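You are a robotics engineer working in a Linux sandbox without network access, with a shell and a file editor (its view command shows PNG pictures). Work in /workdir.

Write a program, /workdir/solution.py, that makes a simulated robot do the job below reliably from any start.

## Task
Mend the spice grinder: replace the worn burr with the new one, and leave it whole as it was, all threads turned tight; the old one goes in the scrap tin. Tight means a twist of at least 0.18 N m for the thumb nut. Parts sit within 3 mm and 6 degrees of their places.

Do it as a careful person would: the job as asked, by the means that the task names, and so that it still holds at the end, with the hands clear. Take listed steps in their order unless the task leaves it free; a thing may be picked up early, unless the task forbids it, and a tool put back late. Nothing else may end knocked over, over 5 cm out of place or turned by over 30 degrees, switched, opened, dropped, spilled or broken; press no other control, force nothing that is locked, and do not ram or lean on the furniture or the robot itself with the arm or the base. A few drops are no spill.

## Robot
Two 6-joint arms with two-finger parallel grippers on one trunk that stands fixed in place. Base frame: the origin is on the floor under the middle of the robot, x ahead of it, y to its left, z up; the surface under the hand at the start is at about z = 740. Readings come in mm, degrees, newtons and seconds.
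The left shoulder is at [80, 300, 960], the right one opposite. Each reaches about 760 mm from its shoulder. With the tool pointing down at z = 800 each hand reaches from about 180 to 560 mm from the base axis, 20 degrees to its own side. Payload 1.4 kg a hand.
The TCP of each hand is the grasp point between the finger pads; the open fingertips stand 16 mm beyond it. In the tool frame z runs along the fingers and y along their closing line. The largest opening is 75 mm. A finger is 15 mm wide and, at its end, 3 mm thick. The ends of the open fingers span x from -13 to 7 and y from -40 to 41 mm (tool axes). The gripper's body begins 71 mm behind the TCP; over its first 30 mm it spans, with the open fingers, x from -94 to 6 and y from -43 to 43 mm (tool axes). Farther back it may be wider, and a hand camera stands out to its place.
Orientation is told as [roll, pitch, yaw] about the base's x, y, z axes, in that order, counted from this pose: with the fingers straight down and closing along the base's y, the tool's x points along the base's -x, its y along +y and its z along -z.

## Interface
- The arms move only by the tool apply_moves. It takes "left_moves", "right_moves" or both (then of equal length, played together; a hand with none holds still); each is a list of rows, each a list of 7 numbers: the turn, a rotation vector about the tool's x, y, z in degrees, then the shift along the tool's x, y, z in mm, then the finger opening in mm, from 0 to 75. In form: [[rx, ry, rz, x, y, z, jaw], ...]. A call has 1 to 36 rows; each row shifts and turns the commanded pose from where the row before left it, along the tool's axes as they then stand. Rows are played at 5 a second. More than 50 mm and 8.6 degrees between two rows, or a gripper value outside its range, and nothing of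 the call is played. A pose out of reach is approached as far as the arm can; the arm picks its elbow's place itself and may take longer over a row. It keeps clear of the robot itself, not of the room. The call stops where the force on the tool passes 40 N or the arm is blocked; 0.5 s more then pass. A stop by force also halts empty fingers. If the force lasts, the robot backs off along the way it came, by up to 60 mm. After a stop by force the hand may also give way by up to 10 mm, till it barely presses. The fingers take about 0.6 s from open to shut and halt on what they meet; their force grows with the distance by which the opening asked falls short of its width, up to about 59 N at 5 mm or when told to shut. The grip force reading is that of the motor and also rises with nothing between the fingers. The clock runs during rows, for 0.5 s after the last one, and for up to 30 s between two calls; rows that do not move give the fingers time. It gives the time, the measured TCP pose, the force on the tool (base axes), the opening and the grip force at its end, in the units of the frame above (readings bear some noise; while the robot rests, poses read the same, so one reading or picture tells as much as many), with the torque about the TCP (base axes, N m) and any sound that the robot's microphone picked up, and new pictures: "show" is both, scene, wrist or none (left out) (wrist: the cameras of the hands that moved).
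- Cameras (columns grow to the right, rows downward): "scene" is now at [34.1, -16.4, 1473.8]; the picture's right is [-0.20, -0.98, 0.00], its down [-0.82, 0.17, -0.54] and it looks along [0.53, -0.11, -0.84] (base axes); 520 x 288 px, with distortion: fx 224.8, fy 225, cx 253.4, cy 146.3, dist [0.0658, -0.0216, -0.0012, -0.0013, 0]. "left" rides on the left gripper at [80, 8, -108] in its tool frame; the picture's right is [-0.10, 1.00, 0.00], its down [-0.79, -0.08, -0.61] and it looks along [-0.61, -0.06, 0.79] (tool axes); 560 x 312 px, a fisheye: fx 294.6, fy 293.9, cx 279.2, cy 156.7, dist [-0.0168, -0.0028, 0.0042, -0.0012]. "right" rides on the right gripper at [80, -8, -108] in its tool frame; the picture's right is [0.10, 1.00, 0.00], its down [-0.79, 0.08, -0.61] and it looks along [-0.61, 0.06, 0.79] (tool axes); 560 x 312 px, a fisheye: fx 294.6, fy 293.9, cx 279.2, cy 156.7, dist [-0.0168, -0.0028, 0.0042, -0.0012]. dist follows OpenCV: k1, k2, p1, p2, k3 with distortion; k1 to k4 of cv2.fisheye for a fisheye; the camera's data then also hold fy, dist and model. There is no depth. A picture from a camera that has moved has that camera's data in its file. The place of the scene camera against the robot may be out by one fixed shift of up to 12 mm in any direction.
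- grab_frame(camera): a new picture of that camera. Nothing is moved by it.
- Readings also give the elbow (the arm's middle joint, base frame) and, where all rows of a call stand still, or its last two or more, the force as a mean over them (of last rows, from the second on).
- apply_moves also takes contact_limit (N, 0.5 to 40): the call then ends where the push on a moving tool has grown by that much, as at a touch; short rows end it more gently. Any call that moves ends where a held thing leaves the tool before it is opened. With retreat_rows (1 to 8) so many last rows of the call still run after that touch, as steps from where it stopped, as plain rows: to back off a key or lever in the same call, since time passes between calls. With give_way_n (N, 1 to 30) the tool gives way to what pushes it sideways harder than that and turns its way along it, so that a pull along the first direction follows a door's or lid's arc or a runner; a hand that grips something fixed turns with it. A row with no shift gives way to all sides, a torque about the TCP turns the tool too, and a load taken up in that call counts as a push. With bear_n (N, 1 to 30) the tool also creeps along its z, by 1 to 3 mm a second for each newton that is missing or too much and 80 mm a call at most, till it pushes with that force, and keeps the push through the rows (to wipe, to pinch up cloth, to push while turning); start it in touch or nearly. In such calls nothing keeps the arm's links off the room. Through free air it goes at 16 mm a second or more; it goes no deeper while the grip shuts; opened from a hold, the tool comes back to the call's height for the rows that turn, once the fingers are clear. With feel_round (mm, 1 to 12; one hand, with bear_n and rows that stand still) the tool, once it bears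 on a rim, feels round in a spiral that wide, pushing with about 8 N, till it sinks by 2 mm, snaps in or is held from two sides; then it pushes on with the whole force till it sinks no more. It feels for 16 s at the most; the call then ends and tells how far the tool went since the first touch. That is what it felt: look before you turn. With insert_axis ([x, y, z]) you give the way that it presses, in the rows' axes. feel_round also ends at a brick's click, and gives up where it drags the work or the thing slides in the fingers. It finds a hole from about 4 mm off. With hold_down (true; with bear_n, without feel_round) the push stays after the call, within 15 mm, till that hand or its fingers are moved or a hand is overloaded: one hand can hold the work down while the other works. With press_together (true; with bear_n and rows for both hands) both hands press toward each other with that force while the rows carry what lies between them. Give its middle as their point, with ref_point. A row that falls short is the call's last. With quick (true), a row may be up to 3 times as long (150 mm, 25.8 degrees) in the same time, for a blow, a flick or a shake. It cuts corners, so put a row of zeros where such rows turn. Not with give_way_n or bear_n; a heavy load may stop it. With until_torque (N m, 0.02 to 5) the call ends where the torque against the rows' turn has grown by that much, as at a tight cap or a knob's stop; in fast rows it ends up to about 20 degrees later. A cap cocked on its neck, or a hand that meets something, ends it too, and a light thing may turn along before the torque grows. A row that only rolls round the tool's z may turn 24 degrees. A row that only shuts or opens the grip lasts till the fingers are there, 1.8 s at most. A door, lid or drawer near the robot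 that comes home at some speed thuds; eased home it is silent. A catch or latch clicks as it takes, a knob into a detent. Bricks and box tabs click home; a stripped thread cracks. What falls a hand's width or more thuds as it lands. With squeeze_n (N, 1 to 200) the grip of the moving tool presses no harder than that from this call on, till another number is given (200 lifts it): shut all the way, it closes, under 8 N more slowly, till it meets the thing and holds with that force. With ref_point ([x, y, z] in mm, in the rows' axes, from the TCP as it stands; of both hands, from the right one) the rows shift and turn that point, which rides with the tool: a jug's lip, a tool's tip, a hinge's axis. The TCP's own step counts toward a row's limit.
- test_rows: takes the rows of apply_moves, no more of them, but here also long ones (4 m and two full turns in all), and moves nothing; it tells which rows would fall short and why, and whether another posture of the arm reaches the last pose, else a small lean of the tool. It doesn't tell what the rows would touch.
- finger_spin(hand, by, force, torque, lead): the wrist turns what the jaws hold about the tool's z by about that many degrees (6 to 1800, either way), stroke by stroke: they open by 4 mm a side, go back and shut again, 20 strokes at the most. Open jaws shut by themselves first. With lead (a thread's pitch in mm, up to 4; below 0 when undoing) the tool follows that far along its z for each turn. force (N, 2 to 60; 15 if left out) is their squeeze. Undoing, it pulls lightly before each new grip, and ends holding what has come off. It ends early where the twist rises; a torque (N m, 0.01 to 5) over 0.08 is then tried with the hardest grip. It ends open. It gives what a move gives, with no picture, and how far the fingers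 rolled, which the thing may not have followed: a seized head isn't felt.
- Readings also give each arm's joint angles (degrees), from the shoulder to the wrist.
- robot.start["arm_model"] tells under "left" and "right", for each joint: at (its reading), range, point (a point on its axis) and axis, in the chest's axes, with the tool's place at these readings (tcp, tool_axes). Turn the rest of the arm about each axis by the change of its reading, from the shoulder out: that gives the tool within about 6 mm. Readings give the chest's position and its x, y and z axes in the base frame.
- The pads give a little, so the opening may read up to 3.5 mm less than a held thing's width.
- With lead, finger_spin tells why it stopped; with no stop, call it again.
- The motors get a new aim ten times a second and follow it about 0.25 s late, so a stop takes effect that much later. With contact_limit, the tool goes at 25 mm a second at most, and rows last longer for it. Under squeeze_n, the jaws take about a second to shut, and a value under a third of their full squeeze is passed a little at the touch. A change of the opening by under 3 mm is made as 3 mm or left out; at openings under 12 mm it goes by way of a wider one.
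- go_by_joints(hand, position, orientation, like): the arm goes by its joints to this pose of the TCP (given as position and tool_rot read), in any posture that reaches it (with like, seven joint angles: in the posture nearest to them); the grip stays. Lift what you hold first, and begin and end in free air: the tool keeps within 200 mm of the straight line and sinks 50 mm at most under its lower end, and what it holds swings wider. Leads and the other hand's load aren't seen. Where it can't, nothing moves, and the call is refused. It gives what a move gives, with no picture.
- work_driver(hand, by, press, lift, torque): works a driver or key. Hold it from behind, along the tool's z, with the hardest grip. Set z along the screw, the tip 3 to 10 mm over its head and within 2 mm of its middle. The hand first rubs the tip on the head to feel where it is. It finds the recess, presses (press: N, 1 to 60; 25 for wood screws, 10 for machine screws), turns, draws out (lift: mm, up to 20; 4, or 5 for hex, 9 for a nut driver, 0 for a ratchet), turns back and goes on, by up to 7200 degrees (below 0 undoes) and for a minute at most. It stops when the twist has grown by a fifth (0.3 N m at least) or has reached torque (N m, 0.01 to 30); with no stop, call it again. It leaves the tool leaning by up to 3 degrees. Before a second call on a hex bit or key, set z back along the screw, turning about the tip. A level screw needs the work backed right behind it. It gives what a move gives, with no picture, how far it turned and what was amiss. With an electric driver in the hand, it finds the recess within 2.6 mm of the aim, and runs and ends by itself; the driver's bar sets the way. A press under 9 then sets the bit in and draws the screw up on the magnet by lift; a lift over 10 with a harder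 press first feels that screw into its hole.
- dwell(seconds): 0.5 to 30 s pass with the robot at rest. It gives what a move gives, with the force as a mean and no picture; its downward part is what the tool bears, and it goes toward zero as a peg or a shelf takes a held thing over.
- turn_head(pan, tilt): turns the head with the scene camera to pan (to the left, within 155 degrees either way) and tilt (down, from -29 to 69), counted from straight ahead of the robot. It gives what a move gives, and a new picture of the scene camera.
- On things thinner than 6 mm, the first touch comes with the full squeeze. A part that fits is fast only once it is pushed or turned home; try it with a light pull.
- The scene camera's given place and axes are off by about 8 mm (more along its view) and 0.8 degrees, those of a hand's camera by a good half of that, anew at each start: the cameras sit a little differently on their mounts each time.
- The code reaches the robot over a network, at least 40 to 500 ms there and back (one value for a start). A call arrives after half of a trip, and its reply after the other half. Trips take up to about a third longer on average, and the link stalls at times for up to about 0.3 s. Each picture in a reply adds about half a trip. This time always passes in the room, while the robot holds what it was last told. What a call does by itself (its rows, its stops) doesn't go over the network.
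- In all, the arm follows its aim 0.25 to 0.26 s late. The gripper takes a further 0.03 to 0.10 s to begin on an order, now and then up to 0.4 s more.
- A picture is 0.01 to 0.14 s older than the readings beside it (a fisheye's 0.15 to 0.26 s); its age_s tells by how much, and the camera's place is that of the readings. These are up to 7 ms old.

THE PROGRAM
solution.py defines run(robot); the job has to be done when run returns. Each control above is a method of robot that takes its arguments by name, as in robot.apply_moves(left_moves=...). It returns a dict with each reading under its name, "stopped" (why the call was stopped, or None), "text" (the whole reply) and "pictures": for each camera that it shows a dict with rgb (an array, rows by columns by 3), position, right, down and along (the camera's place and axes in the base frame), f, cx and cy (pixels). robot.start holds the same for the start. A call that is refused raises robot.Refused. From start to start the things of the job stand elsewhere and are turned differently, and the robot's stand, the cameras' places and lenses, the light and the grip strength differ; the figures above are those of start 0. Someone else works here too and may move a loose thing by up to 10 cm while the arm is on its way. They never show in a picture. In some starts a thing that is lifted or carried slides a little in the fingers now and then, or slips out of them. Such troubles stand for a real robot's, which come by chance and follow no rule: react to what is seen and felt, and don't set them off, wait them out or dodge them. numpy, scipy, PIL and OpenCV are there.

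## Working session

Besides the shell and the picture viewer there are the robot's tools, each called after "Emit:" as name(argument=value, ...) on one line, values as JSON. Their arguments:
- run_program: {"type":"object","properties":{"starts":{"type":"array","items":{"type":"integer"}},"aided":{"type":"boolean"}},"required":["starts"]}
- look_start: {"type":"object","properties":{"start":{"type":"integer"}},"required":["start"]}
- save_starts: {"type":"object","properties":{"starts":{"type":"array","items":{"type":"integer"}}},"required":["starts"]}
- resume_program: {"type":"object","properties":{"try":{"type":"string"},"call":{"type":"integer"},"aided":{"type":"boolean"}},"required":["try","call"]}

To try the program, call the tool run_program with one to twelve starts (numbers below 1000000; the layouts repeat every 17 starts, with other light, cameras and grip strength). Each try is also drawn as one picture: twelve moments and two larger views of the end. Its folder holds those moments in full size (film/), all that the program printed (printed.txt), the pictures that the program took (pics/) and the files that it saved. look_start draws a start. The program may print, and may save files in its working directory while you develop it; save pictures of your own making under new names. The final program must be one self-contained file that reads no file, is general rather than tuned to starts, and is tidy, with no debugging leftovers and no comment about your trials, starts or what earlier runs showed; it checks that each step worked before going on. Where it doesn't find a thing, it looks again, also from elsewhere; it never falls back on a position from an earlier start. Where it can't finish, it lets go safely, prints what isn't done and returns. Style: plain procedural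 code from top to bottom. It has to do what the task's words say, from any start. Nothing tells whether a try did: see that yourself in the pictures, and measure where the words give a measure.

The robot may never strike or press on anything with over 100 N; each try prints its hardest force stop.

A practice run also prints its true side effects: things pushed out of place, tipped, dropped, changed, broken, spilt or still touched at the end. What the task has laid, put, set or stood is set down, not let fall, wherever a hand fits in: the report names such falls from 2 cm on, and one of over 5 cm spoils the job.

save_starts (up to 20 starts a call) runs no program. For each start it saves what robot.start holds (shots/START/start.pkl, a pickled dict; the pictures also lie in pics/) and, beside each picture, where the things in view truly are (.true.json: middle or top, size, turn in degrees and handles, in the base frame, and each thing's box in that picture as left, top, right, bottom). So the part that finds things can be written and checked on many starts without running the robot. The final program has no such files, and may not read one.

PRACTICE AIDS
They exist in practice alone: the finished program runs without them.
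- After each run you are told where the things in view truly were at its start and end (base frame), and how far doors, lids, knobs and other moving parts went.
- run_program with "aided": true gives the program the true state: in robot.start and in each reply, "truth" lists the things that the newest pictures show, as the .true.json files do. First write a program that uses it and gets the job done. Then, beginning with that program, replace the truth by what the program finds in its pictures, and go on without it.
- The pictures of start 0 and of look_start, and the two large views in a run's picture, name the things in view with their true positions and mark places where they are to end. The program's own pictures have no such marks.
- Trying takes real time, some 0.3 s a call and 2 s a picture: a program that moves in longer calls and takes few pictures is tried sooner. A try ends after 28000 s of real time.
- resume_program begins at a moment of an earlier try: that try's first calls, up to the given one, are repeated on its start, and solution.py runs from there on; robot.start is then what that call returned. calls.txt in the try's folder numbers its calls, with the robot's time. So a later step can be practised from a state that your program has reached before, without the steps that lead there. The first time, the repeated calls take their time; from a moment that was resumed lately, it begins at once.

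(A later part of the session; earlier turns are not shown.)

```bash
cd /workdir; ls dev; wc -l dev/{vis,arm,parts,find,way,see,hand,job}.py
```

```text
__pycache__
arm.py
ba.py
build.py
c1.py
c2.py
c3.py
c4.py
c5.py
c6.py
c7.py
c8.py
cr.py
crop.py
dbg.py
dry.py
e1.py
e2.py
e3.py
e4.py
e_tmp.py
ed.py
f1.py
f2.py
fin.py
find.py
fing.pkl
fing0.py
fing1.py
fing2.py
fing3.py
fing_b.pkl
g1.pkl
g1.py
g2.pkl
g2.py
g3.py
g4.py
g5.py
h1.py
h2.py
h3.py
h4.py
h5.py
h6.py
hand.py
head.txt
job.py
k1.py
k2.py
k3.py
k4.py
k5.py
lib0.py
lib1.py
mdl.py
mos.py
n1.py
n2.py
n3.py
n4.py
n5.py
old
ov.py
parts.py
r1.py
see.py
t1.py
t2.py
use.sh
vis.py
way.py
x1.py
x2.py
x3.py
x4.py
x5.py
x6.py
x7.py
x8.py
  289 dev/vis.py
  172 dev/arm.py
  109 dev/parts.py
  134 dev/find.py
  129 dev/way.py
  303 dev/see.py
  225 dev/hand.py
  350 dev/job.py
 1711 total
```

```bash
cd /workdir/dev; cat job.py
```

```text
from hand import *

THREAD_PITCH = 1.0
TIGHT = 0.24


def swing(arm, tool, axis, angle, rise=0.0, **options):
    """Swings the hand from that pose round an upright axis, rising that much on the way. Gives the pose at the end."""
    poses = [moved(tool, k * np.array([0, 0, rise, 0, 0, angle]), axis) for k in np.linspace(0, 1, int(abs(angle) / 7.5) + 2)[1:]]
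    follow(arm, poses, **options)
    return poses[-1]


def nut_pose(place, yaw):
    return pad_at(apply(place, HOLDS["nut"][0][0]), LEAN["nut"], yaw)


def stroke_range(arm, bench):
    """The two directions between which the hand can swing round the nut."""
    seat = seat_pose(bench.grinder, "nut")
    toward = bearing(arm, seat[:3, 3])
    ends = [max(a for a in range(0, 86, 5) if a == 0 or reachable(arm, raised(nut_pose(seat, toward + way * a), 28), 8))
            for way in (-1, 1)]
    return toward - ends[0], toward + ends[1]


def reach_nut(arm, bench, yaw):
    """Brings the open fingers round the nut. Gives its height over its seat."""
    arm.jaw = 47
    travel(arm, bench, raised(nut_pose(seat_pose(bench.grinder, "nut"), yaw), 30))
    seat, off = see_on_shaft(arm, bench, "nut", 3)
    move(arm, raised(nut_pose(seat, yaw), off[2] + 8))
    move(arm, raised(nut_pose(seat, yaw), off[2]))
    return off[2]


def grip_nut(arm, bench, yaw, height, squeeze):
    """Looks at the nut between the open fingers and grips it. Gives its pose and its height over its seat."""
    seat, off = see_on_shaft(arm, bench, "nut", height)
    place = raised(seat, off[2])
    settle(arm, nut_pose(place, yaw), 1.2)
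    close_on(arm, "nut", place, HOLDS["nut"][0][1], squeeze)
    return place, off[2]


def unscrew(arm, bench):
    """Turns the nut up its thread, stroke by stroke, until it comes away in the fingers."""
    first, last = stroke_range(arm, bench)
    height, heights, rise = reach_nut(arm, bench, first), [], THREAD_PITCH * (last - first) / 360
    while len(heights) * rise < 10:
        place, height = grip_nut(arm, bench, first, height, SQUEEZE)
        tool = swing(arm, nut_pose(place, first), place[:3, 3], last - first, rise, rest=1, free=False)
        dbg.state(arm, "undo %d" % len(heights))
        height += rise
        heights.append(height)
        if height > 5.5 or (len(heights) > 3 and height < heights[-4] + rise):
            move(arm, raised(tool, 7), 2, free=False)
            if see_on_shaft(arm, bench, "nut", height + 3.5)[1][2] > height + 3.5:
                bench.fitted.remove("nut")
                move(arm, raised(tool, 22), 4)
                check_held(arm)
                return
            move(arm, tool, 3, rest=1, free=False)
        let_go(arm)
        swing(arm, tool, place[:3, 3], first - last, rest=4)
    raise Trouble("the nut does not come off")


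def get_hold(arm, bench, name):
    """Sees to it that the part is in the fingers."""
    if arm.held is None and name == "nut" and name in bench.fitted:
        unscrew(arm, bench)
    elif arm.held is None:
        take(arm, bench, name)


def park(arm, bench, name):
    if name not in bench.lost:
        get_hold(arm, bench, name)
        set_down(arm, bench)


def tin_pose(arm, bench):
    """The tool's pose that has the held part inside the tin, as low over its floor as the arm reaches."""
    tin, options = bench.places["tin"], []
    own, others = apply(arm.grip, part_skin(arm.held)), things(bench, ["tin"])
    walls = [(SHAPE["tin"][1:], tin)]
    for pitch in range(30, 67, 3):
        for short in (0, 8, 14, 20, 26):
            tool = facing(arm, tin[:3, 3], pitch, 0, 7 + short, 0)
            tool = lowered(arm, tool, TABLE + 4.5)
            if reachable(arm, tool, 3):
                drop, stretch = apply(tool, own)[:, 2].min() - TABLE, max(38 - readings_for(arm, tool)[2], 0)
                options.append((drop + 0.2 * short + 0.2 * abs(pitch - lean_of(arm.grip)) + 0.8 * stretch, pitch, short, tool))
    for cost, pitch, short, tool in sorted(options, key=lambda option: option[0]):
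        poses = [raised(tool, z) for z in (0, 15, 45)]
        if (all(reachable(arm, T, 3) for T in poses) and room(hand_points(arm), poses[2], others) > 8
                and all(clearance(apply(T, np.vstack([own, hand_skin(round(arm.span + 10))])), walls + others) > 3 for T in poses)):
            log("  tin", pitch, short, "drop %.1f" % (apply(tool, own)[:, 2].min() - TABLE - 4), tool[:3, 3], "elbow", readings_for(arm, tool)[2])
            return tool
    raise Trouble("the tin is out of reach", "tin")


def see_tin(arm, bench):
    """Looks at the tin from before it, and gives that view."""
    stances = [(pitch, 0, back, 80) for back in (70, 110, 150, 200) for pitch in (25, 35)]
    views = look_from(arm, bench, [facing(arm, bench.places["tin"][:3, 3], *stance) for stance in stances])
    if not views:
        raise Trouble("the tin is out of sight", "tin")
    bench.places["tin"] = on_table(see_part(bench, "tin", views[0], 0.4))
    return views[0]


def in_tin(bench, name):
    return name in bench.places and (np.abs(apply(inv(bench.places["tin"]), middle(name, bench.places[name]))) < [46, 36, 45]).all()


def scrap(arm, bench, name):
    """Lays a part on the floor of the tin."""
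    if in_tin(bench, name):
        return
    get_hold(arm, bench, name)
    see_tin(arm, bench)
    travel(arm, bench, raised(tin_pose(arm, bench), 45))
    bench.places["tin"] = on_table(see_part(bench, "tin", check_held(arm), 0.3))
    laid = release(arm, bench, tin_pose(arm, bench), 10)
    bench.places[name], fit = recognise(bench, name, [see_tin(arm, bench)], middle(name, laid))
    if fit < 0.25 or not in_tin(bench, name):
        raise Trouble("the %s does not show in the tin" % name, name)


def fitting_pose(arm, bench):
    """The held part's pose in its seat as the hand can bring it there, or None if the grip does not suit."""
    name, seat = arm.held, seat_pose(bench.grinder, arm.held)
    if not -6 < lean_of(arm.grip) - LEAN[name] < 12 or np.linalg.norm(apply(inv(arm.grip), PAD)[:2]) > 9:
        return None
    side = wrapped(yaw_of(seat @ inv(arm.grip)) - bearing(arm, seat[:3, 3]))
    as_it_was = [angle for angle in ((0, 120, 240) if name == "hopper" else (0,)) if name == "crank" or abs(wrapped(side + angle)) < 62]
    for angle in as_it_was + [other - side for other in (0, -25, 25, -50, 50) if name != "crank"]:
        place = seat @ frame(R=turn("z", angle))
        if all(reachable(arm, raised(place @ inv(arm.grip), z), 3) for z in (0, SHAFT_TOP + 17 - SEAT[name])):
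            return place
    return None


def hover(arm, bench, seat):
    """Holds the part just over the tip of the shaft, on its axis. Gives the seat as it shows from there."""
    name = arm.held
    above, tolerance = SHAFT_TOP + 3 - SEAT[name], 0.9 if name in ("crank", "nut") else 1.4
    travel(arm, bench, raised(seat @ inv(arm.grip), above + 14))
    for _ in range(5):
        tip = apply(see_grinder(arm, bench, check_held(arm)), [0, 0, SHAFT_TOP])
        seat = frame(tip - [0, 0, SHAFT_TOP - SEAT[name]], seat[:3, :3])
        miss = gap(tool_pose(arm) @ arm.grip, raised(seat, above))
        log("  hover", miss)
        if np.linalg.norm(miss[:2]) < tolerance and abs(miss[2]) < 2.5:
            break
        settle(arm, raised(seat @ inv(arm.grip), above), 0.7 * tolerance, arm.grip[:3, 3])
    return seat


def sink(arm, bench, seat, end):
    """Lowers the held part on the shaft to that height over its seat. Where it is caught, it is eased and tried a little aside.

    The arm bends at a light touch unseen by its readings, so the close fits are judged by sight."""
    name, top, straight = arm.held, SHAFT_TOP + 3 - SEAT[arm.held], seat @ inv(arm.grip)
    playing, drift = np.array([1, 1, 0, 0, 0, name == "crank"]), np.zeros(6)
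    for height in np.linspace(top, end, int((top - end) / 17) + 2)[1:]:
        by_sight, aside = name in ("ring", "crank", "nut") and height < 20, np.zeros(6)
        for k in range(1, 15):
            move(arm, raised(moved(straight, drift + aside, seat[:3, 3]), height - 3), 3, free=not by_sight)
            miss = gap(tool_pose(arm) @ arm.grip, raised(seat, height))
            if by_sight or miss[2] > 2.3:
                shown = frame(seat_pose(see_grinder(arm, bench, check_held(arm)), name)[:3, 3], seat[:3, :3])
                miss = gap(tool_pose(arm) @ arm.grip, raised(shown, height))
                drift += 0.7 * playing * (aside - miss)
            log("  sink", k, round(height, 1), miss, force(arm), drift)
            if miss[2] < (0.65 + 0.07 * k if name == "nut" else 2.3):
                break
            aside = playing * [*(turn("z", 137.5 * k) @ [0.14 * k + 0.5 * (not by_sight), 0, 0]), 0, 0, 3 * (k % 3 - 1)]
            move(arm, raised(moved(straight, drift + aside, seat[:3, 3]), height + miss[2] + 2.5), 2, rest=1, free=False)
        else:
            raise Trouble("the %s does not go down the shaft" % name)


def put_on(arm, bench, name):
    """Puts a part into its seat on the shaft; the nut onto the end of its thread."""
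    for _ in range(5):
        get_hold(arm, bench, name)
        seat = fitting_pose(arm, bench)
        if seat is not None:
            break
        set_down(arm, bench)
        find_lost(arm, bench)
    else:
        raise Trouble("the %s cannot be gripped the right way up" % name)
    seat = hover(arm, bench, seat)
    below = [(grinder_shape(bench), bench.grinder)]
    fingers = apply(frame(seat_pose(bench.grinder, name)[:3, 3], seat[:3, :3]) @ inv(arm.grip), hand_skin(round(arm.width)))
    end = 5.5 if name == "nut" else next((z for z in range(9) if clearance(fingers + [0, 0, z], below) > 0), 9)
    sink(arm, bench, seat, end)
    dbg.state(arm, "down")
    bench.fitted.append(name)
    if name == "nut":
        swing(arm, raised(seat @ inv(arm.grip), end - 2), seat[:3, 3], stroke_range(arm, bench)[0] - yaw_of(tool_pose(arm)), free=False)
    let_go(arm, 7 if name == "new burr" else 14)
    move(arm, raised(tool_pose(arm), 28), 8)
    seat, off = see_on_shaft(arm, bench, name, end * (name == "nut"))
    dbg.state(arm, "fitted")
    if name != "nut" and off[2] > 2.5:
        bench.fitted.remove(name)
        bench.places[name] = moved(seat, off, seat[:3, 3])
        raise Trouble("the %s is not down in its seat" % name)


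def twist(arm, axis):
    """The torque that the hand feels about an upright axis."""
    lever = (tool_pose(arm)[:3, 3] - axis) / 1000
    return arm.reply[arm.hand + "_ft_torque"][2] + np.cross(lever, force(arm))[2]


def screw_on(arm, bench, name):
    """Runs the nut down its thread and turns it tight, in small steps once the twist rises above that of free turning."""
    if name not in bench.fitted:
        put_on(arm, bench, name)
    last, first = stroke_range(arm, bench)
    height, heights, idle, squeeze = reach_nut(arm, bench, first), [], [], 28
    while len(heights) < 5 or height < heights[-5] - 0.5 or (height < 1 and squeeze < 55 and len(heights) < 40):
        place, height = grip_nut(arm, bench, first, height, squeeze)
        heights.append(height)
        tool, left, net, firm = nut_pose(place, first), first - last, 0, 0
        while left > 3:
            step = min(left, 90 if height > 1.2 else 20 if net < 0.07 else 7)
            tool = swing(arm, tool, place[:3, 3], -step, -THREAD_PITCH * step / 360, rest=2, free=False)
            left -= step
            if height > 1.2:
                idle.append(twist(arm, place[:3, 3]))
            net = twist(arm, place[:3, 3]) - (np.median(idle) if idle else 0.1)
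            firm = firm + 1 if net > TIGHT and height < 1.2 else 0
            dbg.state(arm, "screw %d left %d net %.2f" % (len(heights), left, net))
            if firm == 2 or (firm and net > TIGHT + 0.08):
                let_go(arm)
                move(arm, raised(tool, 35), 8)
                return
        squeeze += 8 * (net > 0.12 and left < 4 and height < 0.3)
        let_go(arm)
        swing(arm, tool, place[:3, 3], first - last, rest=4)
    if height > 1:
        unscrew(arm, bench)
    raise Trouble("the nut does not turn tight")


def straighten(arm, bench, name):
    """Turns the crank back by its knob where the nut has dragged it round within its play."""
    knob, width = HOLDS[name][-1]
    seat = seat_pose(bench.grinder, name)
    grip = inv(pad_at(apply(seat, knob), 30, bearing(arm, apply(seat, knob)))) @ seat
    arm.jaw = 50
    travel(arm, bench, raised(seat @ inv(grip), 25))
    seat, off = see_on_shaft(arm, bench, name)
    if abs(off[5]) < 2.5:
        return
    place = seat @ frame(R=turn("z", off[5]))
    move(arm, raised(place @ inv(grip), 6))
    settle(arm, place @ inv(grip), 1.2)
    close_on(arm, name, place, width, 15)
    tool, pulled = tool_pose(arm), 0
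    while abs(off[5]) > 1.5 and pulled < 20:
        tool, pulled = swing(arm, tool, seat[:3, 3], -np.clip(off[5], -4, 4), free=False), pulled + min(abs(off[5]), 4)
        seat, off = see_on_shaft(arm, bench, name)
        dbg.state(arm, "pulled %.0f" % pulled)
    move(arm, tool_pose(arm), rest=1, free=False)
    let_go(arm, 22)
    move(arm, raised(tool_pose(arm), 35), 8)
    if abs(see_on_shaft(arm, bench, name)[1][5]) > 4:
        raise Trouble("the crank stays askew")


def rest_pose(arm):
    """A pose high over the table; for the left hand one that is out of the right arm's way."""
    angle = bearing(arm, tool_pose(arm)[:3, 3]) if arm.hand == "right" else 30
    return tool_at(polar(arm, 300, angle, 1010), 15, angle)


def rise(arm, bench, name):
    """Goes straight up from the start, clear of all that may stand on the table, and then to the pose of rest."""
    start = tool_pose(arm)
    poses = [start]
    for z in np.arange(start[2, 3] + 20, 1010, 20):
        leaning = [tool_at([*start[:2, 3], z], pitch, yaw_of(start)) for pitch in range(0, 60, 3)]
        poses += [T for T in leaning if reachable(arm, T, 3)][:1]
    follow(arm, poses[1:] + by_joints(arm, poses[-1], rest_pose(arm)), 4)


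def get_ready(arm, bench, name):
    rise(arm, bench, name)
    find_camera_mount(arm)
    bench.lost = ["grinder", "tin", "board", "new burr"]


def persist(arm, bench, step, name):
    """Does a step. After a mishap it backs off, looks for what has gone astray and tries again."""
    for attempt in range(7):
        try:
            if attempt:
                back_off(arm, bench)
            find_lost(arm, bench)
            step(arm, bench, name)
            return True
        except Trouble as trouble:
            print("%s: %s" % (name, trouble.args[0]))
            log("TROUBLE", arm.reply["t"], trouble.args)
            for thing in trouble.args[1:]:
                forget(bench, thing)
    return False


STEPS = [(get_ready, "camera", "set up the hand's camera"),
         (park, "nut", "unscrew the nut"), (park, "crank", "take off the crank"),
         (park, "hopper", "take off the hopper"), (park, "ring", "take off the ring"),
         (scrap, "worn burr", "put the worn burr in the tin"), (put_on, "new burr", "fit the new burr"),
         (put_on, "ring", "fit the ring"), (put_on, "hopper", "fit the hopper"), (put_on, "crank", "fit the crank"),
         (screw_on, "nut", "turn the nut tight"), (straighten, "crank", "set the crank straight")]


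def withdraw(arm, bench, name):
    """Sets down what is still held, and draws the hand back."""
    if arm.held:
        set_down(arm, bench)
    arm.jaw = 75
    travel(arm, bench, rest_pose(arm))


def run(robot):
    robot = dbg.Counting(robot)
    arm = new_arm(robot, "right")
    bench = SimpleNamespace(grinder=None, fitted=["worn burr", "ring", "hopper", "crank", "nut"], places={}, lost=[])
    persist(new_arm(robot, "left"), bench, rise, "left hand")
    work(arm, bench, list(STEPS))


def work(arm, bench, steps):
    while steps:
        dbg.step("%02d %s" % (len(STEPS) - len(steps), steps[0][1]), arm, bench)
        if not persist(arm, bench, *steps[0][:2]):
            break
        steps.pop(0)
    bench.lost = []
    persist(arm, bench, withdraw, "hand")
    print("Not done: " + "; ".join(step[2] for step in steps) if steps else "The grinder is mended.")
```

```bash
cd /workdir/dev; cat hand.py
```

```text
from see import *

SQUEEZE = 35
LEAST_PITCH, MOST_PITCH = -40, 46
# How far the fingers lean against a part's axis on the shaft, so that the shaft's tip stays clear of the palm.
LEAN = {"nut": 30, "crank": 30, "hopper": 30, "ring": 45, "worn burr": 45, "new burr": 45}
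# Where a part can be gripped, the best first: a point in its own frame, and its width there.
BURR_HOLDS = [((0, 0, 11.5), 32), ((0, 0, 14.3), 32), ((0, 0, 7), 32)]
HOLDS = {"nut": [((0, 0, 10.6), 25), ((0, 0, 13), 25), ((0, 0, 8), 25)],
         "crank": [((0, 0, 14.4), 21.6), ((0, 0, 16), 21.6), ((68.5, 0, 27), 22.5)],
         "hopper": [((0, 0, 62), 19), ((0, 0, 14), 53.7)],
         "ring": [((0, 0, 18), 45)], "worn burr": BURR_HOLDS, "new burr": BURR_HOLDS}


def pad_at(p, pitch, yaw):
    """The tool's pose that has the middle of its pads at a point."""
    return tool_at(p, pitch, yaw) @ frame(-PAD)


def lean_of(grip):
    return np.degrees(np.arctan2(-grip[0, 2], -grip[2, 2]))


def holds(arm):
    return abs(arm.width - arm.span) < 3.5


def close_on(arm, name, place, width, squeeze=SQUEEZE):
    grip = inv(tool_pose(arm)) @ place
    arm.jaw, arm.span, arm.empty_bias = 0, width, arm.bias.copy()
    play(arm, [], 1, squeeze_n=squeeze)
    if not holds(arm):
        raise Trouble("the fingers missed the %s" % name, name)
    if abs(grip[1, 3]) < 6:
        grip[1, 3] = 0
    arm.held, arm.grip = name, grip


def let_go(arm, spare=14):
    """Opens the fingers by that much, or by less where their backs meet something that they would drag along."""
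    arm.jaw, arm.held, arm.bias = min(75, arm.span + spare), None, arm.empty_bias
    play(arm, [], 2)
    if arm.width < arm.jaw - 2:
        log("  fingers blocked", arm.width, arm.jaw)
        arm.jaw = max(arm.width - 4, arm.span + 4)
        play(arm, [], 2)


def check_held(arm):
    """Makes sure that the part is still in the fingers, and sees how it lies there."""
    if not holds(arm):
        raise Trouble("the %s has left the fingers" % arm.held)
    view = look(arm)
    see_grip(arm, view)
    return view


def forget(bench, name):
    """Marks a thing as one that has to be looked for."""
    for thing in ["board", name] if name == "new burr" else [name]:
        bench.places.pop(thing, None)
        bench.fitted = [part for part in bench.fitted if part != thing]
        bench.lost = [other for other in bench.lost if other != thing] + [thing]


def lift_height(bench, place):
    """How far a part has to go straight up to be clear of what it stands on or in."""
    x, y, z = place[:3, 3] - bench.grinder[:3, 3]
    return max(35, SHAFT_TOP + 12 - z) if np.hypot(x, y) < 25 else 35


def back_off(arm, bench):
    """Gets the hand up into free air after a mishap, with the part if it still holds one that is loose."""
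    play(arm, [], 3)
    if arm.held and not holds(arm):
        forget(bench, arm.held)
    if arm.jaw == 0 and (arm.held is None or arm.held in bench.lost + bench.fitted):
        let_go(arm, 22)
    lift = lift_height(bench, tool_pose(arm) @ arm.grip) if arm.held else 35
    follow(arm, way_out(arm, tool_pose(arm), min(tool_pose(arm)[2, 3] + lift, 1010), 800)[1:], free=False)


def hand_fits(arm, tool, opening, others, heights, margin):
    """Whether the hand can take this pose and those heights above it. The fingers may come nearer to things than the margin."""
    points, poses = hand_skin(opening), [raised(tool, z) for z in heights]
    fingers, body = points[points[:, 2] > -45], points[points[:, 2] <= -45]
    return (all(reachable(arm, T, 4) for T in poses)
            and all(room(fingers, T, others) > 0.5 and room(body, T, others) > margin for T in poses))


def choose_grip(arm, bench, name, place):
    """The handiest way to grip a part that lies so: its pose in the tool's frame, its width and the opening to come with."""
    toward, lift, others = bearing(arm, place[:3, 3]), lift_height(bench, place), things(bench, [name])
    yaws = heading(place[:3, 0]) + np.array([90, -90]) if name == "crank" else toward + np.arange(-110, 111, 5)
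    changes = np.array([0, 5, 10, -4] + ([] if lift > 35 else [-10, 20, -20, 35, -35, 50, -50, 70, -70]))
    spares, options = (12,) if name in bench.fitted and "burr" in name else (22, 12), []
    for yaw in yaws:
        ahead, skew, up = turn("z", -yaw) @ place[:3, 2]
        tilt = np.degrees(np.arctan2(ahead, up))
        cost = 0.15 * abs(wrapped(yaw - toward)) + 100 * abs(skew)
        if name == "crank":
            cost += 30 * (wrapped(heading(place[:3, 0]) - yaw) * crank_side(arm, bench) < 0)
        elif abs(skew) > 0.14:
            continue
        for pitch in np.unique(np.clip(wrapped(LEAN[name] - tilt) + changes, LEAST_PITCH, MOST_PITCH)):
            misfit = abs(wrapped(pitch + tilt - LEAN[name]))
            options += [(cost + misfit + 4 * rank + 3 * (spare < 22) - margin, pitch, yaw, rank, spare, margin)
                        for rank in range(len(HOLDS[name])) for spare in spares for margin in ((5,) if lift > 35 else (5, 16))]
    for cost, pitch, yaw, rank, spare, margin in sorted(options):
        point, width = HOLDS[name][rank]
        tool, opening = pad_at(apply(place, point), pitch, yaw), min(75, round(width + spare))
        if (hand_fits(arm, tool, opening, others, (0, 14, 28, lift), margin)
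                and all(clearance(apply(raised(tool, z), hand_skin(opening)), [(SHAPE[name], place)]) > -3 for z in (0, 14))):
            log("  choose", name, "cost %.0f pitch %.0f side %.0f" % (cost, pitch, wrapped(yaw - toward)), rank, spare, margin, "lean %.0f" % lean_of(inv(tool) @ place))
            return inv(tool) @ place, width, opening
    raise Trouble("the %s lies out of reach" % name, name)


def crank_side(arm, bench):
    """1 where the crank belongs to the left as the arm faces the grinder, -1 where to the right."""
    return np.sign(wrapped(yaw_of(bench.grinder) - bearing(arm, bench.grinder[:3, 3])))


def pose_of(bench, name):
    if name in bench.fitted:
        return seat_pose(bench.grinder, name)
    return upright(bench.places[name]) if tilt_of(bench.places[name]) < 7 else bench.places[name]


def see_place(arm, bench, name, least):
    if name in bench.fitted:
        return seat_pose(see_grinder(arm, bench, look(arm)), name)
    see_part(bench, name, look(arm), least)
    return pose_of(bench, name)


def take(arm, bench, name):
    """Grips a part, wherever it is, and lifts it clear."""
    place = pose_of(bench, name)
    grip, width, arm.jaw = choose_grip(arm, bench, name, place)
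    travel(arm, bench, raised(place @ inv(grip), 28))
    for height, least in ((8, 0.5 if name == "crank" else 0.36), (0, 0.3)):
        place = see_place(arm, bench, name, least)
        move(arm, raised(place @ inv(grip), height))
    settle(arm, place @ inv(grip), 0.8)
    close_on(arm, name, place if name in bench.fitted else see_place(arm, bench, name, 0.25), width)
    dbg.state(arm, "gripped")
    bench.places.pop(name, None)
    bench.fitted = [part for part in bench.fitted if part != name]
    lift = lift_height(bench, place)
    for height in [*np.linspace(0, lift, int(lift / 36) + 2)[1:], lift]:
        move(arm, raised(place @ inv(grip), height), 6, rest=2)
        log("  lift", gap(tool_pose(arm), raised(place @ inv(grip), height)))
        if gap(tool_pose(arm) @ arm.grip, place)[2] < height - 20:
            move(arm, place @ inv(grip), 6, free=False)
            raise Trouble("the %s does not come up" % name, name)
    check_held(arm)


def in_the_way(arm, bench, points):
    """Whether something with these points would stand where the hand needs room at the tin or the new burr."""
    for name in {"tin", "new burr"} & set(bench.places):
        p = bench.places[name][:3, 3]
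        ahead, aside, _ = ((points - p) @ turn("z", bearing(arm, p))).T
        if ((ahead > -220) & (ahead < 70) & (np.abs(aside) < 55)).any():
            return True
    return False


def parking(arm, bench):
    """The tool's pose that puts the held part on a clear place of the table, as upright as the grip allows."""
    lean, stances, spots = lean_of(arm.grip), [], []
    for side in (0, 30, -30, 60, -60, 85, -85, 108, -108):
        for pitch in np.unique(np.clip(lean + np.array([0, -8, 8]), LEAST_PITCH, MOST_PITCH)):
            turned = wrapped(heading((tool_at((0, 0, 0), pitch, side) @ arm.grip)[:3, 0]) - 90 * crank_side(arm, bench))
            stances.append((4 * abs(lean - pitch) + 0.2 * abs(side) + abs(turned) * (arm.held == "crank"), pitch, side))
    rightmost = bearing(arm, bench.places.get("board", bench.grinder)[:3, 3]) - 5
    for angle in np.arange(max(rightmost, -40), 58, 3):
        for radius in range(300, 510, 20):
            p = polar(arm, radius, angle, TABLE)
            away = p - bench.grinder[:3, 3]
            if p[0] > 330 and away[0] < 50 and np.linalg.norm(away) > 125:
                burr = np.linalg.norm(p - bench.places["new burr"][:3, 3]) if "new burr" in bench.places else 200
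                spots.append((4 * (away[1] < 0) + 0.3 * max(170 - burr, 0) - 0.05 * radius, p))
    own, others = apply(arm.grip, part_skin(arm.held)), things(bench)
    points = np.vstack([own, hand_skin(min(75, round(arm.span + 22)))])
    options = sorted((cost + more + 0.6 * (45 - margin), pitch, side, k, margin) for cost, pitch, side in stances
                     for k, (more, _) in enumerate(spots) for margin in (45, 30, 20, 10))
    for cost, pitch, side, k, margin in options:
        tool = tool_at(spots[k][1], pitch, bearing(arm, spots[k][1]) + side)
        tool = raised(tool, TABLE - apply(tool, points)[:, 2].min())
        if (not in_the_way(arm, bench, apply(tool, own)) and all(reachable(arm, raised(tool, z), 7) for z in (0, 40))
                and all(clearance(apply(raised(tool, z), points), others) > margin for z in (0, 60))):
            log("  parking", tool[:3, 3], "cost %.0f pitch %.0f side %.0f margin %d" % (cost, pitch, side, margin))
            return tool
    raise Trouble("there is no room on the table for the %s" % arm.held)


def lowered(arm, tool, level):
    """The pose at the height where the lowest point of the hand and its load is at that level."""
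    return raised(tool, level - apply(tool, hand_points(arm))[:, 2].min())


def release(arm, bench, tool, spare):
    """Lowers the held part to this pose of the tool, lets go and draws the hand up. Gives the part's pose."""
    move(arm, raised(tool, 9))
    settle(arm, raised(tool, 9), 2)
    move(arm, raised(tool, -2), 2.5, free=False)
    dbg.state(arm, "down")
    name, place = arm.held, tool_pose(arm) @ arm.grip
    bench.places[name] = upright(place) if tilt_of(place) < 15 else place
    let_go(arm, spare)
    move(arm, raised(tool, 30), 8)
    return place


def set_down(arm, bench):
    """Puts the held part on the table. One that may topple there is looked for anew."""
    name, tool = arm.held, parking(arm, bench)
    travel(arm, bench, raised(tool, 25))
    check_held(arm)
    if tilt_of(release(arm, bench, lowered(arm, tool, TABLE), 20)) < 15:
        see_part(bench, name, look(arm), 0.36)
    else:
        forget(bench, name)
```

```bash
cd /workdir/dev; cat see.py
```

```text
from way import *
from scipy.optimize import least_squares


def look(arm):
    """A view from the hand's camera: the picture, the camera's true pose, and what hides part of it."""
    pic = arm.robot.grab_frame(camera=arm.hand)["pictures"][arm.hand]
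    tool = tool_pose(arm)
    view = pic, tool @ arm.eye, [(gripper(arm.width), tool)] + ([(SHAPE[arm.held], tool @ arm.grip)] if arm.held else [])
    dbg.keep(arm, view)
    return view


def behind(view, others):
    """The view with more things that may hide what is looked for."""
    return view[0], view[1], view[2] + others


def look_from(arm, bench, goals):
    """A view from the first of these poses that is free, as a list that is empty where none is."""
    for goal in goals:
        if is_free(arm, bench, [goal], 15):
            travel(arm, bench, goal)
            return [look(arm)]
    return []


def overview(arm, bench, radius, angles):
    """Views of the table from high above."""
    return [view for angle in angles
            for view in look_from(arm, bench, [tool_at(polar(arm, radius, angle, z), pitch, angle)
                                               for pitch in (0, 8, 16, 30) for z in (1010, 980)])]


def close_views(arm, bench, p):
    """Views of a point from near by, from the left, the right and the front."""
    stances = ((22, 45, 70), (35, 70, 60), (45, 95, 55), (22, 70, 130), (40, 130, 130))
    return [view for side in (-40, 40, 0)
            for view in look_from(arm, bench, [facing(arm, p, pitch, share * side, back, height)
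                                               for pitch, back, height in stances for share in (1, 0.6)])]


def find_camera_mount(arm):
    """Finds how the hand's camera truly sits from where the fingers show in its pictures."""
    nominal, T, spread = arm.eye, np.eye(4), doubt([6, 4, 7], 0.3)
    for arm.jaw, fit in ((75, search), (20, refine), (48, refine)):
        play(arm, [], 4)
        T, share, spread = fit(gripper(arm.width), T, spread, [(look(arm)[0], nominal, [])], nominal[:3, 3])
        log("mount", arm.width, round(share, 2), gap(inv(T) @ nominal, nominal))
    if share < 0.4:
        raise Trouble("the fingers cannot be made out")
    arm.eye, arm.jaw = inv(T) @ nominal, 75


def fit_arm(arm, sightings, grinder):
    """Fits the errors of the arm's readings and the grinder's place to where the camera saw the grinder."""
    home = backward(arm.hand, tool_at(polar(arm, 320, 0, 880), 0, 0))

    def unpack(x):
        arm.offset = x[:6]
        arm.shift = forward(arm.hand, home)[:3, 3] - forward(arm.hand, home + x[:6])[:3, 3] + x[6:9]
        return frame([x[9], x[10], TABLE], turn("z", x[11]))

    def misses(x):
        place, out = unpack(x), [x[:9] / [0.7, 1, 1, 4, 3, 3, 3, 3, 8]]
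        for q, seen, weight in sightings:
            tool = tool_pose(arm, q)
            step = gap(place, tool @ seen)
            step[:3] += np.cross(np.radians(step[3:]), tool[:3, 3] - place[:3, 3])
            out.append(weight @ step)
        return np.concatenate(out)

    start = np.concatenate([arm.offset, np.zeros(3), grinder[:2, 3], [yaw_of(grinder)]])
    fit = least_squares(misses, start, loss="soft_l1", f_scale=2)
    dbg.CTX["fit"] = (fit.x, np.abs(fit.fun[9:]).reshape(-1, 6).max(1))
    return unpack(fit.x)


SURVEY = [(25, 0, 60, 250), (30, -45, 30, 225), (30, 45, 30, 225), (15, 0, 20, 235), (45, 0, 70, 200),
          (45, 35, 115, 110), (30, 0, 130, 90), (45, -35, 115, 110), (25, -35, 130, 100)]


def survey(arm, bench):
    """Looks at the grinder from several sides to learn its place and the errors of the arm's readings."""
    shape, sightings, misses = grinder_shape(bench, ["crank"]), [], 0
    for stance in SURVEY:
        for view in look_from(arm, bench, [facing(arm, bench.grinder[:3, 3], *stance)]):
            tool = tool_pose(arm)
            seen, share, spread = search(shape, bench.grinder, doubt(4, 1.5) if sightings else doubt(12, 3.5), [view], tool[:3, 3])
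            dbg.draw(view, [(shape, seen)], "survey %.2f" % share)
            log("survey", stance, round(share, 2), gap(seen, bench.grinder))
            if share < 0.48:
                misses += 1
                continue
            if not sightings and "crank" in bench.fitted:
                seen = max(quarter_turns(seen), key=lambda G: edge_count(seated("crank"), G, behind(view, [(shape, seen)])))
                bench.grinder = on_table(seen)
            sightings.append((arm.q, inv(tool) @ seen, np.linalg.cholesky(inv(spread + doubt(0.5, 0.15))).T))
            bench.grinder = fit_arm(arm, sightings, bench.grinder)
        if misses > 1:
            return False
    log("arm", *dbg.CTX.get("fit", ()))
    return len(sightings) > 2


def quarter_turns(T):
    return [T @ frame(R=turn("z", angle)) for angle in (0, 90, 180, 270)]


def edge_count(shape, T, view):
    """How many points of the shape's outline lie on edges near that pose."""
    return refine(shape, T, doubt(1, 1.5), [view])[1] * len(visible(shape, T, view))


def on_table(T):
    return frame([T[0, 3], T[1, 3], TABLE], turn("z", yaw_of(T)))


def middle(name, T):
    points = apply(T, corners(SHAPE[name]))
    return (points.min(0) + points.max(0)) / 2


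def behind_grinder(bench, p):
    """Whether a place is as far back as the leaflet stands, with its misleading pictures of the parts."""
    return bench.grinder is not None and p[0] > bench.grinder[0, 3] + 95


def recognise(bench, name, views, near=None, ruled_out=()):
    """Looks for a thing in the views, near a point or all over the table. Gives its pose and how well it fits."""
    shape = grinder_shape(bench) if name == "grinder" else SHAPE[name]
    views = [behind(view, things(bench, [name])) for view in views]
    maps = [likeness(view, colours_of(shape)) for view in views]
    spots = [p for p in likely_spots(shape, views, maps) if all(apart(p, other) > 30 for other in ruled_out)] if views else []
    if near is None:
        spots = [p for p in spots if not behind_grinder(bench, p)][:4] + [p for p in spots if behind_grinder(bench, p)][:2]
    else:
        spots = [p for p in spots if apart(p, near) < 60][:2] + [np.array([near[0], near[1], TABLE])]
    if name in SEAT:
        spots += [p + [0, 0, FLOOR[under]] for p in spots for under in FLOOR
                  if under in bench.places and apart(p, bench.places[under][:3, 3]) < 95]
        tops = apply(bench.grinder, [(x, y, 72) for x in (-40, 40) for y in (-40, 40)] + [(0, 0, SEAT[name])])
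        spots += [p for p in tops if near is None or apart(p, near) < 70]
    T, fit = best_pose(shape, resting_turns(name), spots, views, maps, doubt([4, 4, 2], [3, 3, 8]))
    dbg.draws(views, shape, T, "%s %.2f" % (name, fit))
    log("  recognise", name, round(fit, 2), T[:3, 3], T[:3, 2], round(yaw_of(T)))
    return (T if name in SEAT else on_table(T)), fit


def find_grinder(arm, bench):
    """Finds the grinder, and with it the errors of the arm's readings."""
    before = bench.grinder
    for radius, angles in ((280, (-12, 12, 32)), (250, (-30, 0, 22, 45)), (340, (40, 20, 0, -20))):
        views = overview(arm, bench, radius, angles)
        T, fit = max((recognise(bench, "grinder", [view]) for view in views), key=lambda found: found[1], default=(None, 0))
        if fit > 0.45:
            bench.grinder = T if before is None else min(quarter_turns(T), key=lambda G: abs(gap(G, before)[5]))
            if survey(arm, bench):
                return
    raise Trouble("the grinder is not to be found")


def seat_pose(grinder, name):
    return upright(grinder @ frame([0, 0, SEAT[name]]))


def note(bench, name, T):
    """Keeps where a thing was seen: in its seat on the grinder, or loose."""
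    off = gap(T, seat_pose(bench.grinder, name)) if name in SEAT else np.full(6, np.inf)
    if np.linalg.norm(off[:2]) < 9 and -4 < off[2] < (14 if name == "nut" else 3) and (name == "nut" or tilt_of(T) < 9):
        bench.fitted.append(name)
    else:
        bench.places[name] = T


def waist_edge(T, view):
    """Above zero where the ring's narrow waist shows through its mouth at this pose, below zero where it fails to."""
    T = refine(SHAPE["ring"], T, doubt(2.5, 1), [view])[0]
    eye = apply(inv(T), view[1][:3, 3])
    circles = np.array([corners(SHAPE["ring"][-1:]) * [k, k, 1] for k in np.linspace(0.8, 1.2, 9)])
    at_mouth = circles + (eye - circles) * (8.3 / (eye[2] - 21.5) if eye[2] > 21.5 else 21.5 / (21.5 - eye[2]))
    circles = circles[:, (np.hypot(at_mouth[..., 0], at_mouth[..., 1]) < 16.8).all(0)]
    if circles.shape[1] < 8:
        return 0.0
    across = sample(tones(view[0], 0.6), pixels_of(view, apply(T, circles)))
    return edge_strength(across[:-4], across[4:]).mean(1).max() - 0.67


def ring_way_up(T, views):
    """The ring's outside looks the same either way up. Gives the one of its two poses that the waist speaks for."""
    both = T, T @ frame([0, 0, 29.8], turn("x", 180))
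    log("  waist", np.array([[waist_edge(P, view) for view in views] for P in both]).round(2).tolist())
    return max(both, key=lambda P: sum(waist_edge(P, view) for view in views))


def look_for(arm, bench, name, views):
    """Goes close to the places where a thing seems to show in views from above. Tells whether it was at one of them."""
    ruled_out = []
    for _ in range(3):
        T, fit = recognise(bench, name, views, None, ruled_out)
        ruled_out.append(middle(name, T))
        if fit > (0.56 if behind_grinder(bench, ruled_out[-1]) else 0.25):
            bench.places[name] = T
            near = close_views(arm, bench, ruled_out[-1])
            del bench.places[name]
            T, fit = recognise(bench, name, near, ruled_out[-1])
            if fit > 0.45:
                note(bench, name, T)
                if name == "ring" and name in bench.places:
                    bench.places[name] = ring_way_up(T, near)
                return True
    return False


def find_lost(arm, bench):
    """Looks for all things whose place is not known. The nut may lie unseen in the hopper until that is off."""
    if "grinder" in bench.lost:
        find_grinder(arm, bench)
        bench.lost.remove("grinder")
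    for radius, angles in ((310, (40, 15, -10, -32)), (250, (-40, -15, 10, 35)), (350, (48, 28, 5, -20, -42))):
        views = overview(arm, bench, radius, angles) if bench.lost else []
        for name in list(bench.lost):
            if look_for(arm, bench, name, views):
                bench.lost.remove(name)
    if bench.lost and not (bench.lost == ["nut"] and "hopper" in bench.fitted and "worn burr" in bench.fitted):
        raise Trouble("not to be found: " + ", ".join(bench.lost))


def fit_or_search(shape, T, near, far, views, pivot=None):
    """Fits a pose close to the belief, or farther from it where that matches clearly better."""
    close = refine(shape, T, near, views, pivot)
    wide = search(shape, T, far, views, pivot, 2000, 3)
    return (wide if wide[1] > 1.1 * close[1] + 0.04 else close)[:2]


def see_grinder(arm, bench, view):
    """Where the grinder shows in this view. Its crank and nut have play, and only count as hiding it."""
    loose = [name for name in ("crank", "nut") if name in bench.fitted]
    view = behind(view, [(seated(name), bench.grinder) for name in loose] + things(bench, ["grinder"]))
    shape = grinder_shape(bench, loose)
    T, share = fit_or_search(shape, bench.grinder, doubt(1.5, 0.4), doubt(4, 1.2), [view], tool_pose(arm)[:3, 3])
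    dbg.draw(view, [(shape, T)] + view[2][1:2], "grinder %.2f" % share)
    log("  grinder", view[0]["n"], round(share, 2), gap(T, bench.grinder))
    if share < 0.35 or apart(T[:3, 3], bench.grinder[:3, 3]) > 8:
        raise Trouble("the grinder is not where it was", "grinder")
    return T


def see_on_shaft(arm, bench, name, height=0):
    """Sees a part that is on the shaft about that high over its seat. Gives the seat, and how the part lies against it."""
    pic, camera, hiding = look(arm)
    view, fitted = (pic, camera, hiding[:1]), [part for part in bench.fitted if part != name]
    rest = SimpleNamespace(grinder=bench.grinder, places=bench.places, fitted=fitted)
    rest.grinder = see_grinder(arm, rest, behind(view, [(seated(name), raised(bench.grinder, height))]))
    seat, view = rest.grinder @ frame([0, 0, SEAT[name]]), behind(view, things(rest))
    near, far = doubt([0.5, 0.5, 1], [1.5, 1.5, 2]), doubt([0.7, 0.7, 5], [2, 2, 4])
    T, share = fit_or_search(SHAPE[name], raised(seat, height), near, far, [view])
    dbg.draw(view, [(SHAPE[name], T)], "%s %.2f" % (name, share))
    log("  on shaft", name, round(share, 2), gap(T, seat))
    if share < 0.33 or gap(T, seat)[2] < -3:
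        raise Trouble("the %s is not on the shaft" % name, name)
    return upright(seat), gap(T, seat)


def see_part(bench, name, view, least):
    """Fits a loose thing to a view and keeps its pose. At least that share of its outline has to show."""
    view = behind(view, things(bench, [name]))
    T, share = fit_or_search(SHAPE[name], bench.places[name], doubt(1.5, [0.7, 0.7, 2]), doubt([5, 5, 2], [1.5, 1.5, 5]), [view])
    dbg.draw(view, [(SHAPE[name], T)], "%s %.2f" % (name, share))
    log("  part", name, view[0]["n"], round(share, 2), gap(T, bench.places[name]))
    if share < least:
        raise Trouble("the %s is not where it was" % name, name)
    bench.places[name] = T
    return T


def spoke_turn(view, T):
    """By how many degrees the hopper's three spokes show turned from where they belong at its pose T, if that is clear."""
    angle, radius = np.meshgrid(np.radians(np.arange(360) + 28.5), np.arange(14, 31, 2.0), indexing="ij")
    points = np.stack([radius * np.cos(angle), radius * np.sin(angle), np.full(angle.shape, 48.3)], -1)
    light = np.log(sample(tones(view[0], 0.6), pixels_of(view, apply(T, points)))[..., 0] + 10)
    ridge = np.minimum(light - np.roll(light, 7, 0), light - np.roll(light, -7, 0)).clip(0, 0.25)
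    eye, points = apply(inv(T), view[1][:3, 3]), points.reshape(-1, 3)
    at_rim = points + (eye - points) * 7.6 / max(eye[2] - 48.3, 1)
    shown = (np.hypot(*at_rim[:, :2].T) < 40) & ~hidden(points, eye, SHAPE["hopper"][2:3])
    shown &= ~hidden(apply(T, points), view[1][:3, 3], view[2][0][0])
    votes = (ridge * shown.reshape(ridge.shape)).reshape(3, 120, -1).sum((0, 2))
    votes = sum(np.roll(votes, k) for k in range(-2, 3)) / 5
    rival = np.roll(votes, -votes.argmax())[15:-15].max()
    log("  spokes", votes.argmax() - 60, round(votes.max(), 2), round(rival, 2))
    return votes.argmax() - 60 if votes.max() > max(1.0, 1.4 * rival) and abs(votes.argmax() - 60) > 4 else 0


def see_grip(arm, view):
    """Updates how the held part lies in the fingers."""
    shape, own = SHAPE[arm.held], (view[0], arm.eye, [(gripper(arm.width), np.eye(4))])
    T, share = fit_or_search(shape, arm.grip, doubt([0.8, 0.6, 0.8], 0.6), doubt([4, 1, 4], [1.5, 6, 1.5]), [own], PAD)
    if share < 0.35:
        T, share, _ = search(shape, arm.grip, doubt([8, 1, 8], [3, 20, 3]), [own], PAD)
    dbg.draw(own, [(shape, T)], "grip %.2f" % share)
    log("  grip", view[0]["n"], round(share, 2), gap(T, arm.grip), "w", arm.width)
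    if share > 0.3:
        arm.grip = T @ frame(R=turn("z", spoke_turn(own, T))) if arm.held == "hopper" else T
```

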